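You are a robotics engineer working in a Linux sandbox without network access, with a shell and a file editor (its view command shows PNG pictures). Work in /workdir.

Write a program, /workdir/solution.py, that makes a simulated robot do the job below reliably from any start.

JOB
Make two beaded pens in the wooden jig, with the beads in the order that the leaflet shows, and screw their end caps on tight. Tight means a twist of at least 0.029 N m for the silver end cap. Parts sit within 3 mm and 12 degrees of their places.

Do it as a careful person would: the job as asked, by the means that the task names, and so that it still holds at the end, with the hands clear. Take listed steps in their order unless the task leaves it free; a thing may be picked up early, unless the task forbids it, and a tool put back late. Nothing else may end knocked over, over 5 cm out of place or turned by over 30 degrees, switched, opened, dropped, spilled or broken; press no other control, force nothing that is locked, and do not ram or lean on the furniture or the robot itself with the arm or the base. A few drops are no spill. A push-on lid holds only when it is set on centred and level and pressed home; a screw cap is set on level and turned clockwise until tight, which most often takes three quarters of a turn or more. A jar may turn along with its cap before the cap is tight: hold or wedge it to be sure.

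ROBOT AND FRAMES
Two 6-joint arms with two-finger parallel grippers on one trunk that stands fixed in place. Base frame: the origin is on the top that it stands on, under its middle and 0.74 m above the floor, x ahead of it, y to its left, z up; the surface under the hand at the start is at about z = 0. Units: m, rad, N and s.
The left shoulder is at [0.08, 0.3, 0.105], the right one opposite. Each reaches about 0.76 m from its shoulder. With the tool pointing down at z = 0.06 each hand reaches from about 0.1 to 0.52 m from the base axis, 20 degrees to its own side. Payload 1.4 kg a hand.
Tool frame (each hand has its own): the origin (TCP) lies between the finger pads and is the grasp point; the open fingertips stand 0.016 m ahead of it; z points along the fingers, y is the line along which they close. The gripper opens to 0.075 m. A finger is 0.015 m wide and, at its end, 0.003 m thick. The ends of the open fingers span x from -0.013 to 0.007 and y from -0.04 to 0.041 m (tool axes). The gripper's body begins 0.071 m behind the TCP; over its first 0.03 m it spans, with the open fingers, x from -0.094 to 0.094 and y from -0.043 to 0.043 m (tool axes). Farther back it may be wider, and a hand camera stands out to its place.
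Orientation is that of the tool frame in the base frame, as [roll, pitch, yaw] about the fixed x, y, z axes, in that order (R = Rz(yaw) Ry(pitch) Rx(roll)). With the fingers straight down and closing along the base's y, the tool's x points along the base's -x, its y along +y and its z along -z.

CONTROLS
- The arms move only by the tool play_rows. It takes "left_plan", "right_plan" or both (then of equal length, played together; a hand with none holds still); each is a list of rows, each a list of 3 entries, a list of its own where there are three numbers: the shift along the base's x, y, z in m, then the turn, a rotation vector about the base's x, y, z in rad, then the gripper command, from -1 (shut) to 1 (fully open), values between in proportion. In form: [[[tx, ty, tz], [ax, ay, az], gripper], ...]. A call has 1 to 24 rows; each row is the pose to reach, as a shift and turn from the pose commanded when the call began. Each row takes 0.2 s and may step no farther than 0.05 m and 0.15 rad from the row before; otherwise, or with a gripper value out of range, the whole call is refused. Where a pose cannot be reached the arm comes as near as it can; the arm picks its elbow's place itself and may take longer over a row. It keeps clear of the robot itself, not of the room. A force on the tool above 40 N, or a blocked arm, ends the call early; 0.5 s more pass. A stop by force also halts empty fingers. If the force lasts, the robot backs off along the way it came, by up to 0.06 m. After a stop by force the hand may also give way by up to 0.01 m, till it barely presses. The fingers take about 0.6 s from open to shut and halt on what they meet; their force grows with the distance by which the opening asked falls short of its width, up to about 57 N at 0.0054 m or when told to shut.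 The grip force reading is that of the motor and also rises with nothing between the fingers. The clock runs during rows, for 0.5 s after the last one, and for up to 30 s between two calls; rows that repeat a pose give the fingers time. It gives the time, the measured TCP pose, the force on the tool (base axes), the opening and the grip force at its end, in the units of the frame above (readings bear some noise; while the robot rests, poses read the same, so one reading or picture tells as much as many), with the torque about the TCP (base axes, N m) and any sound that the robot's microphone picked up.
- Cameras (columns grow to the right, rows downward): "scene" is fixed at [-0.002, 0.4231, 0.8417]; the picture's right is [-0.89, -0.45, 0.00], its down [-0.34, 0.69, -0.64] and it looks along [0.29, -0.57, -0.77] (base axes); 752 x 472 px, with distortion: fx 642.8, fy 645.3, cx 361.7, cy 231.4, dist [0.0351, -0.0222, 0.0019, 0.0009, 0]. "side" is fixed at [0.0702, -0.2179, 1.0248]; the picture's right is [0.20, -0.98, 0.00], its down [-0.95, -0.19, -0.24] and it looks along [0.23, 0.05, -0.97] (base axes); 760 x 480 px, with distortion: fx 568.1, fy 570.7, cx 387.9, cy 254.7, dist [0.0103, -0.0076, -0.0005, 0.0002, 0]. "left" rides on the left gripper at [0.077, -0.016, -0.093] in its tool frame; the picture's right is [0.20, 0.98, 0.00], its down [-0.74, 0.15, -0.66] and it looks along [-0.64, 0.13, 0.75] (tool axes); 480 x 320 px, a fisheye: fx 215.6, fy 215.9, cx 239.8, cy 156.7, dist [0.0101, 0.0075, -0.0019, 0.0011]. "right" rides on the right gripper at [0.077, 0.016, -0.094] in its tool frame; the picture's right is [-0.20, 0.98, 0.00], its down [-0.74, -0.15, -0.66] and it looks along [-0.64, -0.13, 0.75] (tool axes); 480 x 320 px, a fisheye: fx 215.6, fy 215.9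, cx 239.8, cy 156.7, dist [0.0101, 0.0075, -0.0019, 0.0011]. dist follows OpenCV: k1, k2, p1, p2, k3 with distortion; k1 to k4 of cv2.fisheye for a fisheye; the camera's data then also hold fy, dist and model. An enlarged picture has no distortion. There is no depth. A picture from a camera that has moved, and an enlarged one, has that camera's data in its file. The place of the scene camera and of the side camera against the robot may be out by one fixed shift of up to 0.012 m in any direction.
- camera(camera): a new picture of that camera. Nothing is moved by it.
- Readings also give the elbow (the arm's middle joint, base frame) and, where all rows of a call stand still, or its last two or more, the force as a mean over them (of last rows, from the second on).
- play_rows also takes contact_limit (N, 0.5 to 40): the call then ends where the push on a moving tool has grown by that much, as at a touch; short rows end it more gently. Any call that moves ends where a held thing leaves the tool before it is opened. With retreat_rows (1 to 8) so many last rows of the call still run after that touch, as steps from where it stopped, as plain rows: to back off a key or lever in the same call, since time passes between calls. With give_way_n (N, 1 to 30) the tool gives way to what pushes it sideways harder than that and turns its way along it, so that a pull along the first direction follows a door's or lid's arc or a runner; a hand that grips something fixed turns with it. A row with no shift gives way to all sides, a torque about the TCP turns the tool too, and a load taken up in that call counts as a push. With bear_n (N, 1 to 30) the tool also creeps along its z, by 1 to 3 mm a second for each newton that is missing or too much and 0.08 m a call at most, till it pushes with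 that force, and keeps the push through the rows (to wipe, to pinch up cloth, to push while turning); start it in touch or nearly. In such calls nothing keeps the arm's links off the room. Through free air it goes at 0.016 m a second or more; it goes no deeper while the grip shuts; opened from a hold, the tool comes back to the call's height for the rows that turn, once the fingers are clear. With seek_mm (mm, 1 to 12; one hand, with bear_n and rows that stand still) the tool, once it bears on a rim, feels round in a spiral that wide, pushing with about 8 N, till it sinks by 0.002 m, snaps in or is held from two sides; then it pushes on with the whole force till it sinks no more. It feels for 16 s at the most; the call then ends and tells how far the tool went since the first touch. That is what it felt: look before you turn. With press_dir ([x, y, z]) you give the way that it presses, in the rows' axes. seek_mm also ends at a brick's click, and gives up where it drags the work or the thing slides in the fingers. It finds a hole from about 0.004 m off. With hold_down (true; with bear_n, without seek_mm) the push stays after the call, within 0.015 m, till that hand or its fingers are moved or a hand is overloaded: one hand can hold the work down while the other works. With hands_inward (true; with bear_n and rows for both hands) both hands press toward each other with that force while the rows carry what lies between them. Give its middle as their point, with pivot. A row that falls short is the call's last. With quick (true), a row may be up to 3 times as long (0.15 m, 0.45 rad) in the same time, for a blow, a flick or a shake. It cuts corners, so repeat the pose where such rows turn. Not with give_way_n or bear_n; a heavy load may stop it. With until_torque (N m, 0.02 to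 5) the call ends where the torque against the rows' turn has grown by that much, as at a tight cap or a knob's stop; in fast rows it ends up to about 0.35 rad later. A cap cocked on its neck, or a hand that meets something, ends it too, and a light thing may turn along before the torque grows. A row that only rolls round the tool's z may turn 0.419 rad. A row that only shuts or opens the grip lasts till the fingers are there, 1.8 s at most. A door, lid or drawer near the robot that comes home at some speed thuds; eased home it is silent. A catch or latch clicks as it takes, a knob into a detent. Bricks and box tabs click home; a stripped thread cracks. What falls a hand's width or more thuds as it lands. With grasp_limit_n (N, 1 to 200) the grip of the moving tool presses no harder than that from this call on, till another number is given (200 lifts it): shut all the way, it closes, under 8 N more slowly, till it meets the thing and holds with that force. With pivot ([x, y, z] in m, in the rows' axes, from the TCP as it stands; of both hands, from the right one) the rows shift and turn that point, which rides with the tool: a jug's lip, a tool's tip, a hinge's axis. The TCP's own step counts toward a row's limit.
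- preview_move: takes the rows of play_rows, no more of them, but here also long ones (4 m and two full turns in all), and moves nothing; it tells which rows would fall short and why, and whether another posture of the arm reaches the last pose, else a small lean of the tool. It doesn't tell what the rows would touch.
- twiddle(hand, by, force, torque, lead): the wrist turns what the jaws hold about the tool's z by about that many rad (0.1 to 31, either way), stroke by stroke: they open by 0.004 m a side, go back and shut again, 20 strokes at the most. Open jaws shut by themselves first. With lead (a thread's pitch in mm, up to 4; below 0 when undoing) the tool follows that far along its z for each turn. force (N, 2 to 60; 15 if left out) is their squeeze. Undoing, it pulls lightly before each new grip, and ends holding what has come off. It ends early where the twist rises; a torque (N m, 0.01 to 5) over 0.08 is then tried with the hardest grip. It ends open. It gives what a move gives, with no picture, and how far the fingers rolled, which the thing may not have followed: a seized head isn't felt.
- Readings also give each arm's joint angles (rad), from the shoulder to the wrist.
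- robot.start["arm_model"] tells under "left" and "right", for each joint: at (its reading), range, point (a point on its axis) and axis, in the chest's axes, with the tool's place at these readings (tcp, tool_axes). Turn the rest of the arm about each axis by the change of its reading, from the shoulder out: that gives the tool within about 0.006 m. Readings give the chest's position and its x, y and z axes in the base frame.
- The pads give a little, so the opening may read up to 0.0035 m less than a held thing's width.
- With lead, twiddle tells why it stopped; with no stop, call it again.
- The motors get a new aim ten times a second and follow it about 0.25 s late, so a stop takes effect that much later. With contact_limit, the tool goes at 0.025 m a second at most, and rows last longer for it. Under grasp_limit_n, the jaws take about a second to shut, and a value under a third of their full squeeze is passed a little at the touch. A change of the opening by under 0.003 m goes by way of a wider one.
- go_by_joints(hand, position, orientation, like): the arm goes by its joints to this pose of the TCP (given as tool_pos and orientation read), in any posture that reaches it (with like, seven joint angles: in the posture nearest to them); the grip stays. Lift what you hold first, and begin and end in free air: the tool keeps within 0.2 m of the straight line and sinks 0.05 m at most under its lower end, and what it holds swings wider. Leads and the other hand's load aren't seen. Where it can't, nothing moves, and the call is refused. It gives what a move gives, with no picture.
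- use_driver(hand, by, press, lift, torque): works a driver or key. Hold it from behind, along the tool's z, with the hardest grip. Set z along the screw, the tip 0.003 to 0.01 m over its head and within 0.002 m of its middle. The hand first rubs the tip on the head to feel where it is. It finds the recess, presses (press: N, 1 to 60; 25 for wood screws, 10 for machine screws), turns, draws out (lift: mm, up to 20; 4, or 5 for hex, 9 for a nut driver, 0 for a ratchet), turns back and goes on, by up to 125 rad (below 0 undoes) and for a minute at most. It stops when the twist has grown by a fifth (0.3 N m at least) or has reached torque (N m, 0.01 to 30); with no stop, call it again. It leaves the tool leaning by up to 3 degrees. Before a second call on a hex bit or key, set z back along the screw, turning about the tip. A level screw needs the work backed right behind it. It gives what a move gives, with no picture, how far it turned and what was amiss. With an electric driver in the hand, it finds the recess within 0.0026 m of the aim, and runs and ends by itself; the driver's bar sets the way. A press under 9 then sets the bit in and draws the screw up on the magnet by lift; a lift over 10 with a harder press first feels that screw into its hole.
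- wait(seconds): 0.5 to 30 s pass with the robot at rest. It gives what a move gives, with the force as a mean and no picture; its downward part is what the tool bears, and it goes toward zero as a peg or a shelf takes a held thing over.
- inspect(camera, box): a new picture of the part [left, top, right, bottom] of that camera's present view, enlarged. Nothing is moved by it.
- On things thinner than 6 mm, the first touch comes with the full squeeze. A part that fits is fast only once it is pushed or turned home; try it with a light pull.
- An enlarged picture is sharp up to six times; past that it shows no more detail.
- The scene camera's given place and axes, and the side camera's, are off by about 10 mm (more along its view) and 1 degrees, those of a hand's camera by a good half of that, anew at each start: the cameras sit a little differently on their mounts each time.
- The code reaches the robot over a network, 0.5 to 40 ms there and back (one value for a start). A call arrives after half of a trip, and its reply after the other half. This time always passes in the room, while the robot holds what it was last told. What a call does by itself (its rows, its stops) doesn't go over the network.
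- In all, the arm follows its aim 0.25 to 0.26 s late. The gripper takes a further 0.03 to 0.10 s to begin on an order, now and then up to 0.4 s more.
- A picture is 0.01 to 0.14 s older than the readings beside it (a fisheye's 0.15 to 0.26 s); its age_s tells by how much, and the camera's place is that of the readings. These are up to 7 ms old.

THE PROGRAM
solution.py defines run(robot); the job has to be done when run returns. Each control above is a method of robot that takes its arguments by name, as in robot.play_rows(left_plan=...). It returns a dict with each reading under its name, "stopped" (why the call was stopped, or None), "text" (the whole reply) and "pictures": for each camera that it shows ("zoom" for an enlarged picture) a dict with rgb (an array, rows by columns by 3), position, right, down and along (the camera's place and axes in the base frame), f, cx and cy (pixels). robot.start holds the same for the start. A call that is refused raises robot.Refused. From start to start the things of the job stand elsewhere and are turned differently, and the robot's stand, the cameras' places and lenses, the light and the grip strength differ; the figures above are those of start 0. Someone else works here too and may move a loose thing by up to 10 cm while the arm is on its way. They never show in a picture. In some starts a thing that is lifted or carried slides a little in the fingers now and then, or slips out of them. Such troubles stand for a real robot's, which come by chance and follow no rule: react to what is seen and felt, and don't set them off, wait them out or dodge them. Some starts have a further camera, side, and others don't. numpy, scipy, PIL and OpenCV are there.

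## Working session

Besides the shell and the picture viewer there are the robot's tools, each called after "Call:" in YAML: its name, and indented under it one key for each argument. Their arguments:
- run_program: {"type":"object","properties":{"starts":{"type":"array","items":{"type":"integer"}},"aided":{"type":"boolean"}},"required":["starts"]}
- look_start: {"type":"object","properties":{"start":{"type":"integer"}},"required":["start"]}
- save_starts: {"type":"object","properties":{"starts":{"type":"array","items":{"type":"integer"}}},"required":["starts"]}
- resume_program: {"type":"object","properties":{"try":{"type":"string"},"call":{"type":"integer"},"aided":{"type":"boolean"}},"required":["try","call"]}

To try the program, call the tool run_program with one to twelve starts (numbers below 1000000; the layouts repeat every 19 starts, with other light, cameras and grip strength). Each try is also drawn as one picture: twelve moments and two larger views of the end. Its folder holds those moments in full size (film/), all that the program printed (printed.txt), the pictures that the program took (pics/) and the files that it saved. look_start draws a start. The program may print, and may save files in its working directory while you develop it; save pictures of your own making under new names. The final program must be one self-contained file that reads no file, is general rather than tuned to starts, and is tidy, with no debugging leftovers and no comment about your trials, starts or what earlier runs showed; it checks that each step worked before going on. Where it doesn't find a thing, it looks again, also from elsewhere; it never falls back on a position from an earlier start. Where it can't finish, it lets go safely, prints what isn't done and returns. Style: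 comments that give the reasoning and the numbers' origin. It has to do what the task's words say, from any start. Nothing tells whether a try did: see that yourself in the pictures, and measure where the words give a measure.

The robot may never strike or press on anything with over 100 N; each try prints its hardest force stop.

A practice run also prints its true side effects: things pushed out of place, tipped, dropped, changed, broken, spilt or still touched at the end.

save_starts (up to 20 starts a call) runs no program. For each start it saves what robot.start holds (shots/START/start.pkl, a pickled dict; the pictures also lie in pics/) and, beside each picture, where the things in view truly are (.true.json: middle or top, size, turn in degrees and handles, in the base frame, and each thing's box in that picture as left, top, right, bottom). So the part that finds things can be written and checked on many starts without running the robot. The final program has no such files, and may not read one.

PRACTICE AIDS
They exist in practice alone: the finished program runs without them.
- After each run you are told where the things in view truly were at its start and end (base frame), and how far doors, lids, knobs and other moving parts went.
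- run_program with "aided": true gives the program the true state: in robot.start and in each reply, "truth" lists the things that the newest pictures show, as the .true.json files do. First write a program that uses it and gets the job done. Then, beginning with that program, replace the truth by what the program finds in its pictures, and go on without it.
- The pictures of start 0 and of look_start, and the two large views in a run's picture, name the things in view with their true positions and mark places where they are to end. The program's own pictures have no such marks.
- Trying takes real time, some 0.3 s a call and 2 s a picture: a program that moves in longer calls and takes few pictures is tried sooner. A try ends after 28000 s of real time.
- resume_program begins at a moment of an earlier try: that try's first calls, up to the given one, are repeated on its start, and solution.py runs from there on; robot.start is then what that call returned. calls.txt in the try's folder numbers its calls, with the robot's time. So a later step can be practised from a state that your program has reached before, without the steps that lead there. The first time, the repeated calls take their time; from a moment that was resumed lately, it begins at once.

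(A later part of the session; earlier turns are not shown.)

```bash
cd /workdir && sed -n 244,300p runs/064_start227/log.txt | cut -c1-160; sed -n 200,262p runs/064_start223/log.txt | cut -c1-160; ls runs/064_start227 | tr '\n' ' '; cat dev/fm2.py
```

```text
759/842s f128 STEP screw
759/842s f128 strokes left 23 0.45
766/852s f129 cap 0 0.577 3.12 [0.9 0.6 -0.7] 0
770/860s f129 stroke 0.0117
775/868s f130 cap 0.306 0.687 1.59 [-2.5 -1.6 1.6] 0
779/876s f130 stroke 0.0121
784/884s f131 cap 0.611 0.753 1.38 [-1.9 -1.3 1.3] 0
789/893s f131 stroke 0.0118
794/901s f132 cap 0.917 0.617 2.03 [0.7 0.4 -0.4] 0
797/908s f132 stroke 0.0123
802/916s f133 cap 1.22 0.645 1.83 [0.3 0.2 -0.2] -0.61
805/924s f133 stroke 0.012
810/931s f134 cap 1.53 0.688 1.69 [0.5 0.3 -0.4] 0.153
813/939s f134 stroke 0.0117
818/947s f135 cap 1.83 0.692 1.55 [0.3 0.2 -0.2] -0.0681
823/956s f135 stroke 0.0121
828/963s f136 cap 2.14 0.649 1.67 [0.6 0.4 -0.4] -0.0858
832/972s f136 stroke 0.0117
837/979s f137 cap 2.44 0.74 0.818 [-1.2 -0.7 0.8] 0.0573
840/987s f137 stroke 0.0122
845/995s f138 cap 2.75 0.69 1.36 [0.7 0.4 -0.4] 0.0573
848/1003s f138 stroke 0.0121
853/1010s f139 cap 3.06 0.744 1.25 [1.0 0.6 -0.6] 0.0573
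857/1019s f139 stroke 0.012
862/1026s f140 cap 3.36 0.755 1.13 [1.0 0.6 -0.6] 0.076
865/1034s f140 stroke 0.0122
870/1041s f141 cap 3.67 0.736 0.905 [0.5 0.3 -0.3] 0.193
873/1049s f141 stroke 0.0116
878/1057s f142 cap 3.97 0.736 0.911 [0.7 0.4 -0.4] 0.389
882/1065s f142 stroke 0.0118
887/1072s f143 cap 4.28 0.753 0.0479 [-2.5 -1.6 1.6] 0.495
890/1080s f143 stroke 0.012
895/1088s f144 cap 4.58 0.751 0.0594 [-2.1 -1.3 1.3] 0.62
898/1095s f144 stroke 0.0119
903/1103s f145 cap 4.89 0.635 0.806 [0.8 0.5 -0.5] 0.62
907/1111s f145 stroke 0.0113
912/1119s f146 cap 5.19 0.738 0.819 [1.0 0.6 -0.6] 0.835
915/1126s f146 stroke 0.0118
920/1134s f147 cap 5.5 0.757 0.834 [0.8 0.5 -0.5] 0.84
924/1143s f147 stroke 0.0116
929/1150s f148 cap 5.81 0.744 0.899 [0.9 0.6 -0.6] 0.939
934/1159s f148 stroke 0.0114
939/1167s f149 cap 6.11 0.738 0.901 [0.8 0.5 -0.5] 0.939
943/1176s f149 stroke 0.0116
948/1183s f150 cap 6.42 0.765 0.0493 [-2.1 -1.4 1.3] 0.939
951/1191s f150 stroke 0.0113
956/1199s f151 cap 6.72 0.759 0.0212 [-2.0 -1.3 1.3] 0.926
959/1206s f151 stroke 0.0118
964/1214s f152 cap 7.03 0.624 1.01 [2.1 1.3 -1.3] 0.911
969/1223s f152 stroke 0.0117
974/1231s f153 cap 7.33 0.773 0.0625 [-2.0 -1.3 1.3] 0.911
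977/1238s f153 stroke 0.0116
982/1246s f154 cap 7.64 0.743 0.00452 [-1.8 -1.1 1.1] 0.911
985/1253s f154 stroke 0.0118
990/1261s f155 cap 7.94 0.607 0.793 [1.2 0.8 -0.7] 0.847
994/1269s f155 stroke 0.012
1000/1277s f155 LEFT
763/873s f120 width 0.0117
764/874s f120 STEP thread
764/874s f120 posts right 2.66 0.000706 [1.5 1.6]
772/884s f122 rod 0.74 0.683 0.79 [1.3 2.0 12.2] [-0.0 0.1 0.0] [5.0 -0.3 16.7] [374.3 -101.6 160.3] [-0.4 -0.3 -0.9]
779/888s f124 rod 0.723 0.707 0.721 [-0.1 -0.5 2.8] [-0.0 0.1 0.0] [5.1 -0.2 17.0] [374.3 -101.2 160.1] [-0.3 -0.3 -0.8]
783/890s f126 rod 0.637 0.673 0 [-1.5 -2.0 -2.8] [-0.0 -0.0 -0.0] [6.4 0.0 15.3] [375.8 -100.3 159.6] [-0.3 -0.3 -0.9]
783/890s f126 dip [-1.5 -2.0 -2.8]
793/897s f128 rod 0.729 0.645 0 [-1.7 -1.7 -2.9] [-0.0 -0.0 -0.0] [6.7 -0.0 15.2] [377.2 -99.3 165.7] [-0.4 -0.4 -1.2]
803/903s f130 rod 0.667 0.626 0 [-1.7 -1.7 -2.9] [-0.0 -0.0 -0.0] [7.1 0.0 14.9] [377.3 -98.7 170.9] [-0.3 -0.3 -1.0]
809/907s f132 rod 0.665 0.64 0 [-1.7 -1.6 -3.0] [-0.0 -0.0 -0.0] [6.9 0.1 15.0] [378.5 -97.0 177.3] [-0.4 -0.4 -1.2]
815/910s f134 rod 0.703 0.634 0 [0.2 0.4 -3.6] [-0.0 -0.0 -0.0] [5.2 -0.2 16.7] [379.8 -95.8 183.5] [-0.4 -0.3 -1.2]
819/912s f136 rod 0.681 0.777 0 [0.5 0.5 -3.8] [-0.0 -0.0 -0.0] [5.0 -0.2 16.6] [379.5 -95.9 183.3] [-0.4 -0.3 -1.2]
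819/912s f136 dip [0.5 0.5 -3.8]
823/916s f137 on 0.733 [-6.3 -2.0 0.4] True
823/916s f137 STEP screw
823/916s f137 strokes right 23 0.45
830/924s f138 cap 0 0.414 4.22 [0.1 3.4 -1.9] 0
834/928s f138 stroke 0.0001
837/930s f139 cap 0 0.306 4.22 [3.5 3.8 -2.2] 0
840/934s f139 stroke 0.0001
843/936s f140 cap 0 0.319 4.22 [2.6 5.9 -3.7] 0
848/942s f140 stroke 0.0001
856/953s f141 on 0.693 [-2.0 0.2 1.9] True
856/953s f141 TROUBLE the cap is not seen to sink 
856/953s f141 STEP screw
856/953s f141 strokes right 23 0.75
863/964s f142 cap 0 0.536 1.76 [-0.4 -7.8 2.3] 0
868/974s f142 stroke 0.0116
873/981s f143 cap 0.306 0.703 2 [-0.1 -1.8 0.3] 0
879/992s f143 stroke 0.012
884/999s f144 cap 0.611 0.672 2.08 [-0.0 -0.4 0.1] 0
889/1009s f144 stroke 0.0115
894/1016s f145 cap 0.917 0.71 1.84 [0.1 0.6 -0.1] 0
897/1024s f145 stroke 0.0123
902/1032s f146 cap 1.22 0.688 1.5 [-0.1 -0.9 0.2] 0.272
907/1041s f146 stroke 0.0118
912/1049s f147 cap 1.53 0.623 1.58 [0.0 0.6 -0.1] 0.153
917/1058s f147 stroke 0.0118
922/1066s f148 cap 1.83 0.634 1.57 [0.0 0.2 -0.0] 0.231
927/1075s f148 stroke 0.0122
932/1083s f149 cap 2.14 0.658 1.55 [-0.0 -0.2 0.0] 0.308
936/1091s f149 stroke 0.012
941/1099s f150 cap 2.44 0.696 1.31 [0.2 2.4 -0.4] 0.308
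946/1108s f150 stroke 0.0122
951/1116s f151 cap 2.75 0.648 1.03 [-0.0 -0.2 0.0] 0.567
956/1125s f151 stroke 0.012
961/1133s f152 cap 3.06 0.74 0.793 [0.0 0.5 -0.1] 0.584
965/1141s f152 stroke 0.0117
970/1149s f153 cap 3.36 0.675 0.596 [0.0 0.1 -0.0] 0.597
976/1159s f153 stroke 0.0121
981/1167s f154 cap 3.67 0.742 0.431 [0.0 0.1 -0.0] 0.597
985/1175s f154 stroke 0.0115
990/1183s f155 cap 3.97 0.754 0.505 [0.1 1.1 -0.2] 0.839
994/1191s f155 stroke 0.0123
999/1199s f156 cap 4.28 0.66 0.324 [-0.2 -2.2 0.4] 1.12
1003/1208s f156 stroke 0.0123
1008/1215s f157 cap 4.58 0.667 1.38 [0.4 5.1 -0.9] 1.36
1014/1225s f157 stroke 0.0115
1019/1233s f158 cap 4.89 0.695 1.02 [0.3 3.7 -0.7] 1.55
1023/1241s f158 stroke 0.0116
1029/1249s f158 LEFT
1029/1249s f158 END
calls.txt ck0063.pkl ck0071.pkl ck0102.pkl ck0109.pkl ck0142.pkl ck0154.pkl ck0177.pkl ck0188.pkl ck0211.pkl ck0222.pkl ck0256.pkl ck0270.pkl ck0275.pkl ck0288.pkl ck0314.pkl ck0326.pkl ck0349.pkl ck0360.pkl ck0365.pkl ck0376.pkl ck0381.pkl ck0393.pkl ck0398.pkl ck0409.pkl ck0414.pkl ck0425.pkl ck0449.pkl ck0462.pkl ck0485.pkl ck0499.pkl ck0522.pkl ck0535.pkl ck0561.pkl ck0722.pkl ck0734.pkl ck0759.pkl ck0996.pkl film film.png fit log.txt log00.pkl log01.pkl pics printed.txt solution.py """montage from several runs: fm2.py cols size RUN:a:b ..."""
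import sys,glob,cv2,numpy as np
cols=int(sys.argv[1]); H=int(sys.argv[2]); ims=[]
for a in sys.argv[3:]:
    r,*ab=a.split(':'); d='/workdir/tmp/fit' if r=='tmp' else sorted(glob.glob(f'/workdir/runs/*{r}*'))[-1]+'/fit'
    for i in (range(*map(int,ab)) if len(ab)>1 else [int(ab[0])]):
        im=cv2.imread(f'{d}/{i:03d}.jpg')
        if im is None: continue
        im=cv2.resize(im,(H,H),interpolation=cv2.INTER_AREA); im=(255*(im/255.)**0.8).astype(np.uint8); cv2.putText(im,f'{r[-3:]}:{i}',(3,14),0,0.5,(0,255,255),1); ims.append(im)
ims+=[ims[0]*0]*(-len(ims)%cols); cv2.imwrite('/workdir/tmp/m.png',np.vstack([np.hstack(ims[i:i+cols]) for i in range(0,len(ims),cols)]))
```

```bash
cd /workdir && cat src/f_space.py src/g_things.py
```

```text
# ---------------------------------------------------------------- keeping clear

# Balls that fill the hand: x, y, z and radius in the tool's axes; a finger's y counts outward from its pad.
FINGER_BALLS = np.array([(4, 1.5, 13, 3), (-2, 1.5, 13, 3), (3, 3, 4, 4.5), (-8, 2.5, 5, 4), (1, 5, -8, 7),
                         (-15, 3, -5, 6), (-3, 8, -23, 12), (-26, 6, -22, 11), (-8, 18, -45, 21), (-45, 8, -46, 16),
                         (-80, 10, -60, 16)]) * MM
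HAND_BALLS = np.array([(-14, 24, -84, 28), (-14, -24, -84, 28), (-76, 24, -84, 28), (-76, -24, -84, 28),
                       (-44, 0, -115, 40), (-44, 0, -150, 40), (20, 8, -128, 17), (50, 12, -118, 17),
                       (80, 16, -97, 24)]) * MM
# Balls along the links: the shares of the shoulder, the elbow and the wrist's first two joints in each centre.
LINK_BALLS = np.array([(0.4, 0.6, 0, 0, 0.05), (0, 1, 0, 0, 0.075), (0, 0.75, 0.25, 0, 0.07), (0, 0.5, 0.5, 0, 0.06),
                       (0, 0.25, 0.75, 0, 0.055), (0, 0, 1, 0, 0.05), (0, 0, 0.5, 0.5, 0.048), (0, 0, 0, 1, 0.048)])
TRUNK = np.concatenate([ring(0.055 if z < 0.1 else 0.03, z, 24) for z in np.arange(0.01, 0.7, 0.012)])
# The robot keeps its hands out of the box round each arm's foot, and off the shoulder that turns on it.
FOOT = np.concatenate([block(np.zeros(3), 0, np.array([0.07, 0.2, 0.062]))]
                      + [ring(0.07, z) for z in (0.075, 0.09, 0.105)])
LEVERS = np.array([0.5, 0.5, 0.4, 0.3, 0.2, 0.12])      # about how far each joint is from the fingertips
APART = 0.024       # the robot stops an arm this far from the other one
TUCKED = np.array([0, -0.5, 1.8, 1.4, 1.57, 0])     # the hand high and near its own shoulder


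def balls(arm, q, width=None):
    """The balls that fill an arm: centres for a stack of postures, and radii.

    The hand is taken as it is, with its load, or else empty and open to the given width.
    """
    p, R, places, _ = arm.model.forward(arm.true(np.reshape(q, (-1, 6))))
    load = [arm.grip.balls()] if arm.grip and width is None else []
    width = width or max(arm.width, (arm.jaws + 1) / 2 * OPEN)
    fingers = [np.c_[on_finger(FINGER_BALLS[:, :3], side, width), FINGER_BALLS[:, 3]] for side in (-1, 1)]
    own = np.concatenate(fingers + [HAND_BALLS * [1, np.sign(arm.lens[1]), 1, 1]] + load)
    return (np.concatenate([p[:, None] + own[:, :3] @ R.swapaxes(1, 2), LINK_BALLS[:, :4] @ places[:, 1:5]], 1),
            np.r_[own[:, 3], LINK_BALLS[:, 4]])


def gaps_between(centres, others, radii):
    """How far each centre is from the nearest of some balls."""
    squares = (centres ** 2).sum(-1)[..., None] - 2 * centres @ others.T + (others ** 2).sum(-1)
    return (np.sqrt(np.maximum(squares, 0)) - radii).min(-1)


class Space:
    """What the arms have to keep clear of, as clouds of points, and the ways round it."""

    def __init__(self, rig):
        self.rig = rig
        self.things = []        # loose things, each with its points()
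        self.fix()

    def fix(self, *clouds):
        self.fixed = cKDTree(np.concatenate([TRUNK, *[arm.chain.base + FOOT for arm in self.rig.arms], *clouds]))

    def gaps(self, centres, spare=()):
        loose = [thing.points() for thing in self.things if thing not in spare]
        trees = [self.fixed] + ([cKDTree(np.concatenate(loose))] if loose else [])
        return np.min([centres[..., 2]] + [tree.query(centres, distance_upper_bound=0.12)[0] for tree in trees], 0)

    def room(self, arm, q, width=None, spare=(), beside=None, wish=8 * MM):
        """For a stack of postures, the least gap and a cost that grows as gaps fall short of the wish.

        `beside` is the other arm's posture. Big balls wish for more, as the arm's errors grow with the lever.
        """
        centres, radii = balls(arm, q, width)
        gaps = self.gaps(centres, spare)
        if beside is not None:
            others, sizes = balls(self.rig.other(arm), beside)
            gaps = np.minimum(gaps, gaps_between(centres, others[0], sizes + APART))
        gaps -= radii
        return gaps.min(1), (np.maximum(1 - gaps / np.maximum(wish, np.minimum(radii, 25 * MM)), 0) ** 2).sum(1)

    def route(self, arm, goal):
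        """Postures on the way to the goal: the cheapest chain of straight joint moves over some high places."""
        ends = np.array([arm.q, goal])
        beside = self.rig.other(arm).q
        allowed = min(4 * MM, self.room(arm, ends, beside=beside)[0].min() - 2 * MM)

        def rate(legs):
            paths = [np.linspace(a, b, 3 + int(np.abs(b - a) @ LEVERS / 0.025)) for a, b in legs]
            gap, cost = self.room(arm, np.concatenate(paths), beside=beside, wish=30 * MM)
            cuts = np.cumsum([0] + [len(path) for path in paths[:-1]])
            return np.minimum.reduceat(gap, cuts), np.add.reduceat(1 + cost, cuts)

        if rate([ends])[0][0] > 25 * MM:
            return [goal]
        nodes = list(ends) + [np.r_[swing, TUCKED[1:]] for swing in (arm.q[0], goal[0], 0.0)]
        for q in ends:
            p, R = arm.pose(q)
            inward = unit(level(arm.chain.base - p))
            offsets = np.array([0.05 * UP, 0.13 * UP, 0.22 * UP, 0.1 * UP + 0.08 * inward, 0.2 * UP + 0.14 * inward,
                                -0.08 * R[:, 2]])
            nodes += list(arm.postures(p + offsets, [R] * len(offsets), q)[0])
        pairs = list(itertools.combinations(range(len(nodes)), 2))
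        gap, cost = rate([(nodes[i], nodes[j]) for i, j in pairs])
        table = np.zeros((len(nodes),) * 2)
        table[tuple(np.transpose(pairs))] = cost * (gap > allowed)
        length, previous = shortest_path(table, directed=False, indices=1, return_predecessors=True)
        if np.isinf(length[0]):
            return None
        chain = [previous[0]]
        while chain[-1] != 1:
            chain.append(previous[chain[-1]])
        return [nodes[i] for i in chain]

    def travel(self, arm, goal, *beyond, others_yield=True):
        """Take the arm to a posture from which it can go on to those beyond. If need be the other arm makes way."""
        other = self.rig.other(arm)
        for attempt in range(3):
            (centres, radii), (others, sizes) = balls(arm, np.array([goal, *beyond])), balls(other, other.q)
            free = not others_yield or (gaps_between(centres, others[0], sizes) - radii).min() > APART + 8 * MM
            way = self.route(arm, goal) if free else None
            if way is not None and arm.may_go(way + list(beyond)):
                # A pause at each corner keeps the lagging arm from cutting it.
                if not arm.follow([q for q in way[:-1] for _ in range(2)] + way[-1:]):
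                    return
            elif others_yield:
                self.travel(other, TUCKED, others_yield=False)
                others_yield = False
            elif np.abs(arm.q - TUCKED).max() > 0.1 and goal is not TUCKED and attempt < 2:
                self.travel(arm, TUCKED, others_yield=False)
        arm.barred.append(goal)
        raise Trouble(f"the {arm.side} arm finds no free way")


# ---------------------------------------------------------------- the things of the job

class Pen:
    """A blank, by its point and its axes (x toward a corner of the barrel), and the parts on its rod."""

    kind = None

    def __init__(self, point, yaw):
        self.point, self.axes = point, turn(UP * yaw)
        self.parts = []
        self.sunk, self.tries, self.tight = 0.0, 0, False       # how the screwing of its cap has gone

    @property
    def lies(self):
        return self.axes[2, 2] < 0.95

    @property
    def centre(self):
        return self.along(BARREL_MIDDLE)

    def lay(self, middle, axis):
        """Have it lie on one of its flats, with the middle of its barrel at a place."""
        self.point, self.axes = middle - axis * BARREL_MIDDLE, frame_about(axis, np.cross(axis, UP))
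        return self

    def along(self, length):
        return self.point + self.axes[:, 2] * length

    def filled(self):
        """How far from the point the free length of the rod begins."""
        return BARREL_TOP + sum(kind.height for kind in self.parts)

    def seat(self, kind):
        """How far from the point the middle of a part belongs."""
        base = CAP_SEAT if kind is CAP else BARREL_TOP + sum(bead.height for bead in BEADS[:BEADS.index(kind)])
        return base + kind.height / 2

    def barrel(self, view, place, length, low, ends):
        """The outline of the barrel from `low` up, were the point at this length along it in the given place."""
        return barrel_outline(view, place - self.axes[:, 2] * length, self.axes, low, BARREL_TOP, ends)

    def outline(self, view, kind, tip):
        """The outline of a part on the pen, or with None of the barrel's top, were the rod's tip at this place."""
        if kind is None:
            return self.barrel(view, tip, PEN_LENGTH, BARREL_TOP - 0.02, (False, True))
        axis = self.axes[:, 2]
        return part_outline(view, kind, tip - axis * (PEN_LENGTH - self.seat(kind)), axis, mouth=False)

    def seen_with(self, tip):
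        """A pen leans by up to 2 degrees about its point."""
        self.axes = frame_about(tip - self.point, self.axes[:, 0])
        self.point[2] = np.clip(tip[2] - PEN_LENGTH, SEAT - 3 * MM, SEAT + 3 * MM)

    def points(self):
        rings = [ring(BARREL if z < BARREL_TOP else DAISY.radius if z < self.filled() + 2 * MM else 3 * MM, z, 8)
                 for z in np.arange(0, max(PEN_LENGTH, self.filled()) + 2 * MM, 4 * MM)]
        return self.point + np.concatenate(rings) @ self.axes.T


class Rack:
    """The loose block that the blanks come in; their corners point along it."""

    def __init__(self, middle, yaw):
        self.yaw, self.cloud = yaw, block(middle, yaw, RACK_SIZE)

    def points(self):
        return self.cloud


class Grip:
    """A thing in a hand: its lowest point and its axes, both in the tool's axes."""

    def __init__(self, arm, kind, point, axes, tries):
        p, R = arm.pose()
        self.arm, self.kind, self.point, self.axes = arm, kind, R.T @ (point - p), R.T @ axes
        self.width = arm.width
        self.tries = tries      # how often it may yet be taken to its place as it is held

    def place(self):
        p, R = self.arm.pose()
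        return p + R @ self.point, R @ self.axes

    def seen_at(self, point):
        p, R = self.arm.pose()
        self.point = R.T @ (point - p)

    def balls(self):
        rows = [(self.kind.height / 2, self.kind.radius)] if self.kind else \
            [(z, BARREL if z < BARREL_TOP else 4 * MM) for z in np.arange(6 * MM, PEN_LENGTH, 12 * MM)]
        return np.array([[*(self.point + self.axes[:, 2] * z), radius] for z, radius in rows])

    def covers(self, view):
        """What the fingers hide of it: from the side the near one does, their own camera looks between them."""
        p, R = self.arm.pose()
        side = (view.eye - p) @ R[:, 1]
        return finger_covers(view, p, R, self.arm.width, [np.sign(side)] * int(abs(side) > self.arm.width / 2))


# ---------------------------------------------------------------- near looks

def barrel_outline(view, point, axes, low, high, ends=(False, False)):
    """The outline of a barrel between two distances from the blank's point."""
    return shaft_outline(view, *(point + ring(BARREL, z, 6) @ axes.T for z in (low, high)), ends)


def rod_outline(view, top, axis, length):
    axes = frame_about(axis)
    return shaft_outline(view, *(top + ring(ROD, z, 24) @ axes.T for z in (-length, -ROD)))


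def pad_point(attitudes, height, radius=0.0):
    """The point between the pads that lies at this height when the fingertips, shut on a radius, touch the table."""
    x, y, z = np.moveaxis(-attitudes[..., 2, :], -1, 0)
    overhang = np.maximum(6 * MM * x, -5.5 * MM * x) + np.abs(y) * (radius + 2.5 * MM)
    depth = (height - overhang) / z
    # Less than 3 mm of the tips would hardly hold, so there the point moves toward their lower corner.
    aside = np.clip(np.maximum(3 * MM - depth, 0) * z * x / (x * x + 0.01), -4 * MM, 4 * MM)
    return np.stack([MM + aside, 0 * x, 15.5 * MM - depth - aside * x / z], -1)


def hole_outline(view, centre, yaw):
    return trace(hull(view.project(centre + ring(HOLE, 0, 6) @ turn(UP * yaw).T)), step=2.0)


def pixels_for(view, point, length):
    return view.focal[0] * length / norm(point - view.eye)


def range_by_size(view, outline_at, guess, reach, grow, **options):
    """Place a thing from one picture: its direction by its outline's shift, its distance by the outline's size."""
    for reach, grow in ((pixels_for(view, guess, reach), grow), (5, 0.04)):
        fit = view.edges.fit(outline_at(guess), view.project(guess), reach, grow, **options)
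        guess = view.eye + view.ray(fit.pixel) * norm(guess - view.eye) / fit.scale
    return guess, fit.share


def spot_part(view, kind, centre, axis, reach):
    """The place of a part along its line of sight, as far off as was thought, and the share of its outline."""
    fit = view.edges.fit(part_outline(view, kind, centre, axis, mouth=False), view.project(centre),
                         pixels_for(view, centre, reach), 0.05)
    return view.eye + view.ray(fit.pixel) * norm(centre - view.eye), fit.share


def gap_under(view, cap):
    """How high a cap is above the pink bead; off by up to 1 mm, but alike in pictures from one place."""
    below = cap - UP * (CAP.height + PINK.height) / 2
    outline = outside(part_outline(view, PINK, below, mouth=False), [hull(view.project(cap + CAP.body))])
    ray = view.ray(view.edges.fit(outline, view.project(below), pixels_for(view, below, 4 * MM), 0.03).pixel)
    return below[2] - (view.eye + ray * norm(level(below - view.eye)) / norm(level(ray)))[2]


def shows_on(view, pen, kind):
    """Whether a part is seen in its place on a pen, on top of what belongs under it."""
    tip, under = pen.along(PEN_LENGTH), UNDER[kind]
    outline = np.r_[pen.outline(view, kind, tip), pen.outline(view, under, tip)]
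    centre = pen.along(pen.seat(kind))
    pixel = view.edges.fit(outline, view.project(centre), pixels_for(view, centre, 8 * MM), 0.03).pixel
    seen, share = spot_part(view, kind, view.eye + view.ray(pixel) * norm(centre - view.eye), UP, 1.5 * MM)
    log("on", share, seen - centre, has_colour(view, kind, seen))
    return share > 0.45 and has_colour(view, kind, seen)


def bore_shows(view, kind, centre, axis):
    """Above zero if a bead's bore shows where this axis puts it, below if not; zero if no end faces the camera.

    The mouth of a bore is at least 40 % darker than the face round it.
    """
    facing = unit(view.eye - centre) @ axis
    if kind is CAP or abs(facing) < 0.3:
        return 0.0
    axes, top = frame_about(axis * np.sign(facing)), kind.height / 2
    mouth, face = (view.sample(view.logs[..., 2], view.project(centre + points @ axes.T))
                   for points in (ring(1.0 * MM, top - 0.6 * MM, 16), ring(3.9 * MM, top, 24)))
    return np.clip(np.percentile(face, 20) - mouth.mean() - 0.25, -0.25, 0.5)


def likely_axis(sightings, kind):
    """The axis of a part, from which of its ways of lying best explains the (view, centre) pairs."""
    leans = (75, 90, 107, 180) if kind is CAP else (45, 60, 75, 90)
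    axes = [UP] + [turn(heading(yaw) * np.radians(lean)) @ UP
                   for lean in leans for yaw in np.arange(1 if lean == 180 else 24) * np.pi / 12]
    scores = np.zeros(len(axes))
    for (view, centre), (i, axis) in itertools.product(sightings, enumerate(axes)):
        seen, share = spot_part(view, kind, centre, axis, 3 * MM)
        scores[i] += share + 0.5 * bore_shows(view, kind, seen, axis)
    log("axis", scores[0] / (scores[1:].max() + 1e-9), axes[scores[1:].argmax() + 1])
    scores[0] *= 1.04       # of so many wrong outlines one fits well by chance
    return axes[scores.argmax()]


def has_colour(view, kind, centre):
    """Whether a part shows the colour of its kind."""
    spots = np.concatenate([ring(r * kind.radius, 0, 24) for r in (0.3, 0.55, 0.7, 0.8)]) @ view.axes.T
    tint = view.sample(view.tint(), view.project(centre + spots))
    if kind.colour:
        return np.median(share_of(tint, kind.colour)) > 0.55
    gaudy = max(np.median(share_of(tint, other.colour)) for other in BEADS if other.colour)
    return gaudy < 0.55 and (np.mean(tint[:, 2] < -0.9) > 0.25) == (kind is DAISY)


class Track:
    """A point of a thing, followed through the pictures of both hands.

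    The two cameras disagree by some millimetres, but alike for two things that are close together,
    so the gap between two tracked points is true to a fraction of a millimetre.
    """

    def __init__(self, outline, rise=0.2, **options):
        self.outline, self.options, self.rise = outline, options, rise
        self.strays, self.fits = {}, []

    def find(self, views, guess, reach):
        """Across each view the outline tells the place far better than along the upright, which counts by `rise`."""
        rows, rays, self.fits = [], [], []
        for view in views:
            expected = guess + self.strays.get(view.arm, 0)
            self.fits.append(view.edges.fit(self.outline(view, expected), view.project(expected),
                                            pixels_for(view, guess, reach), **self.options))
            rays.append(view.ray(self.fits[-1].pixel))
            across = unit(np.cross(rays[-1], UP))
            rows += [(normal, normal @ view.eye) for normal in (across, self.rise * np.cross(across, rays[-1]))]
        point = np.linalg.lstsq(*map(np.array, zip(*rows)), rcond=None)[0]
        for view, ray in zip(views, rays):
            self.strays[view.arm] = view.eye + ray * (ray @ (point - view.eye)) - point
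        return point

    @property
    def share(self):
        return min(fit.share for fit in self.fits)

    def axis(self, views, point, axis):
        """The thing's long axis, from how its outline had to be turned in each view."""
        normals = []
        for view, fit in zip(views, self.fits):
            run = np.diff(view.project([point, point + 0.02 * axis]), axis=0)[0] @ [1, 1j] * np.exp(1j * fit.turn)
            normals.append(np.cross(view.ray(fit.pixel), view.ray(fit.pixel + [run.real, run.imag])))
        found = np.linalg.svd(unit(normals))[2][-1]
        return found * np.sign(found @ axis)
```

```bash
cd /workdir; python3 dev/fm2.py 5 300 064_start223:122:127 064_start223:134:144 064_start227:129:134 064_start227:141:146
```

```text
(no output)
```

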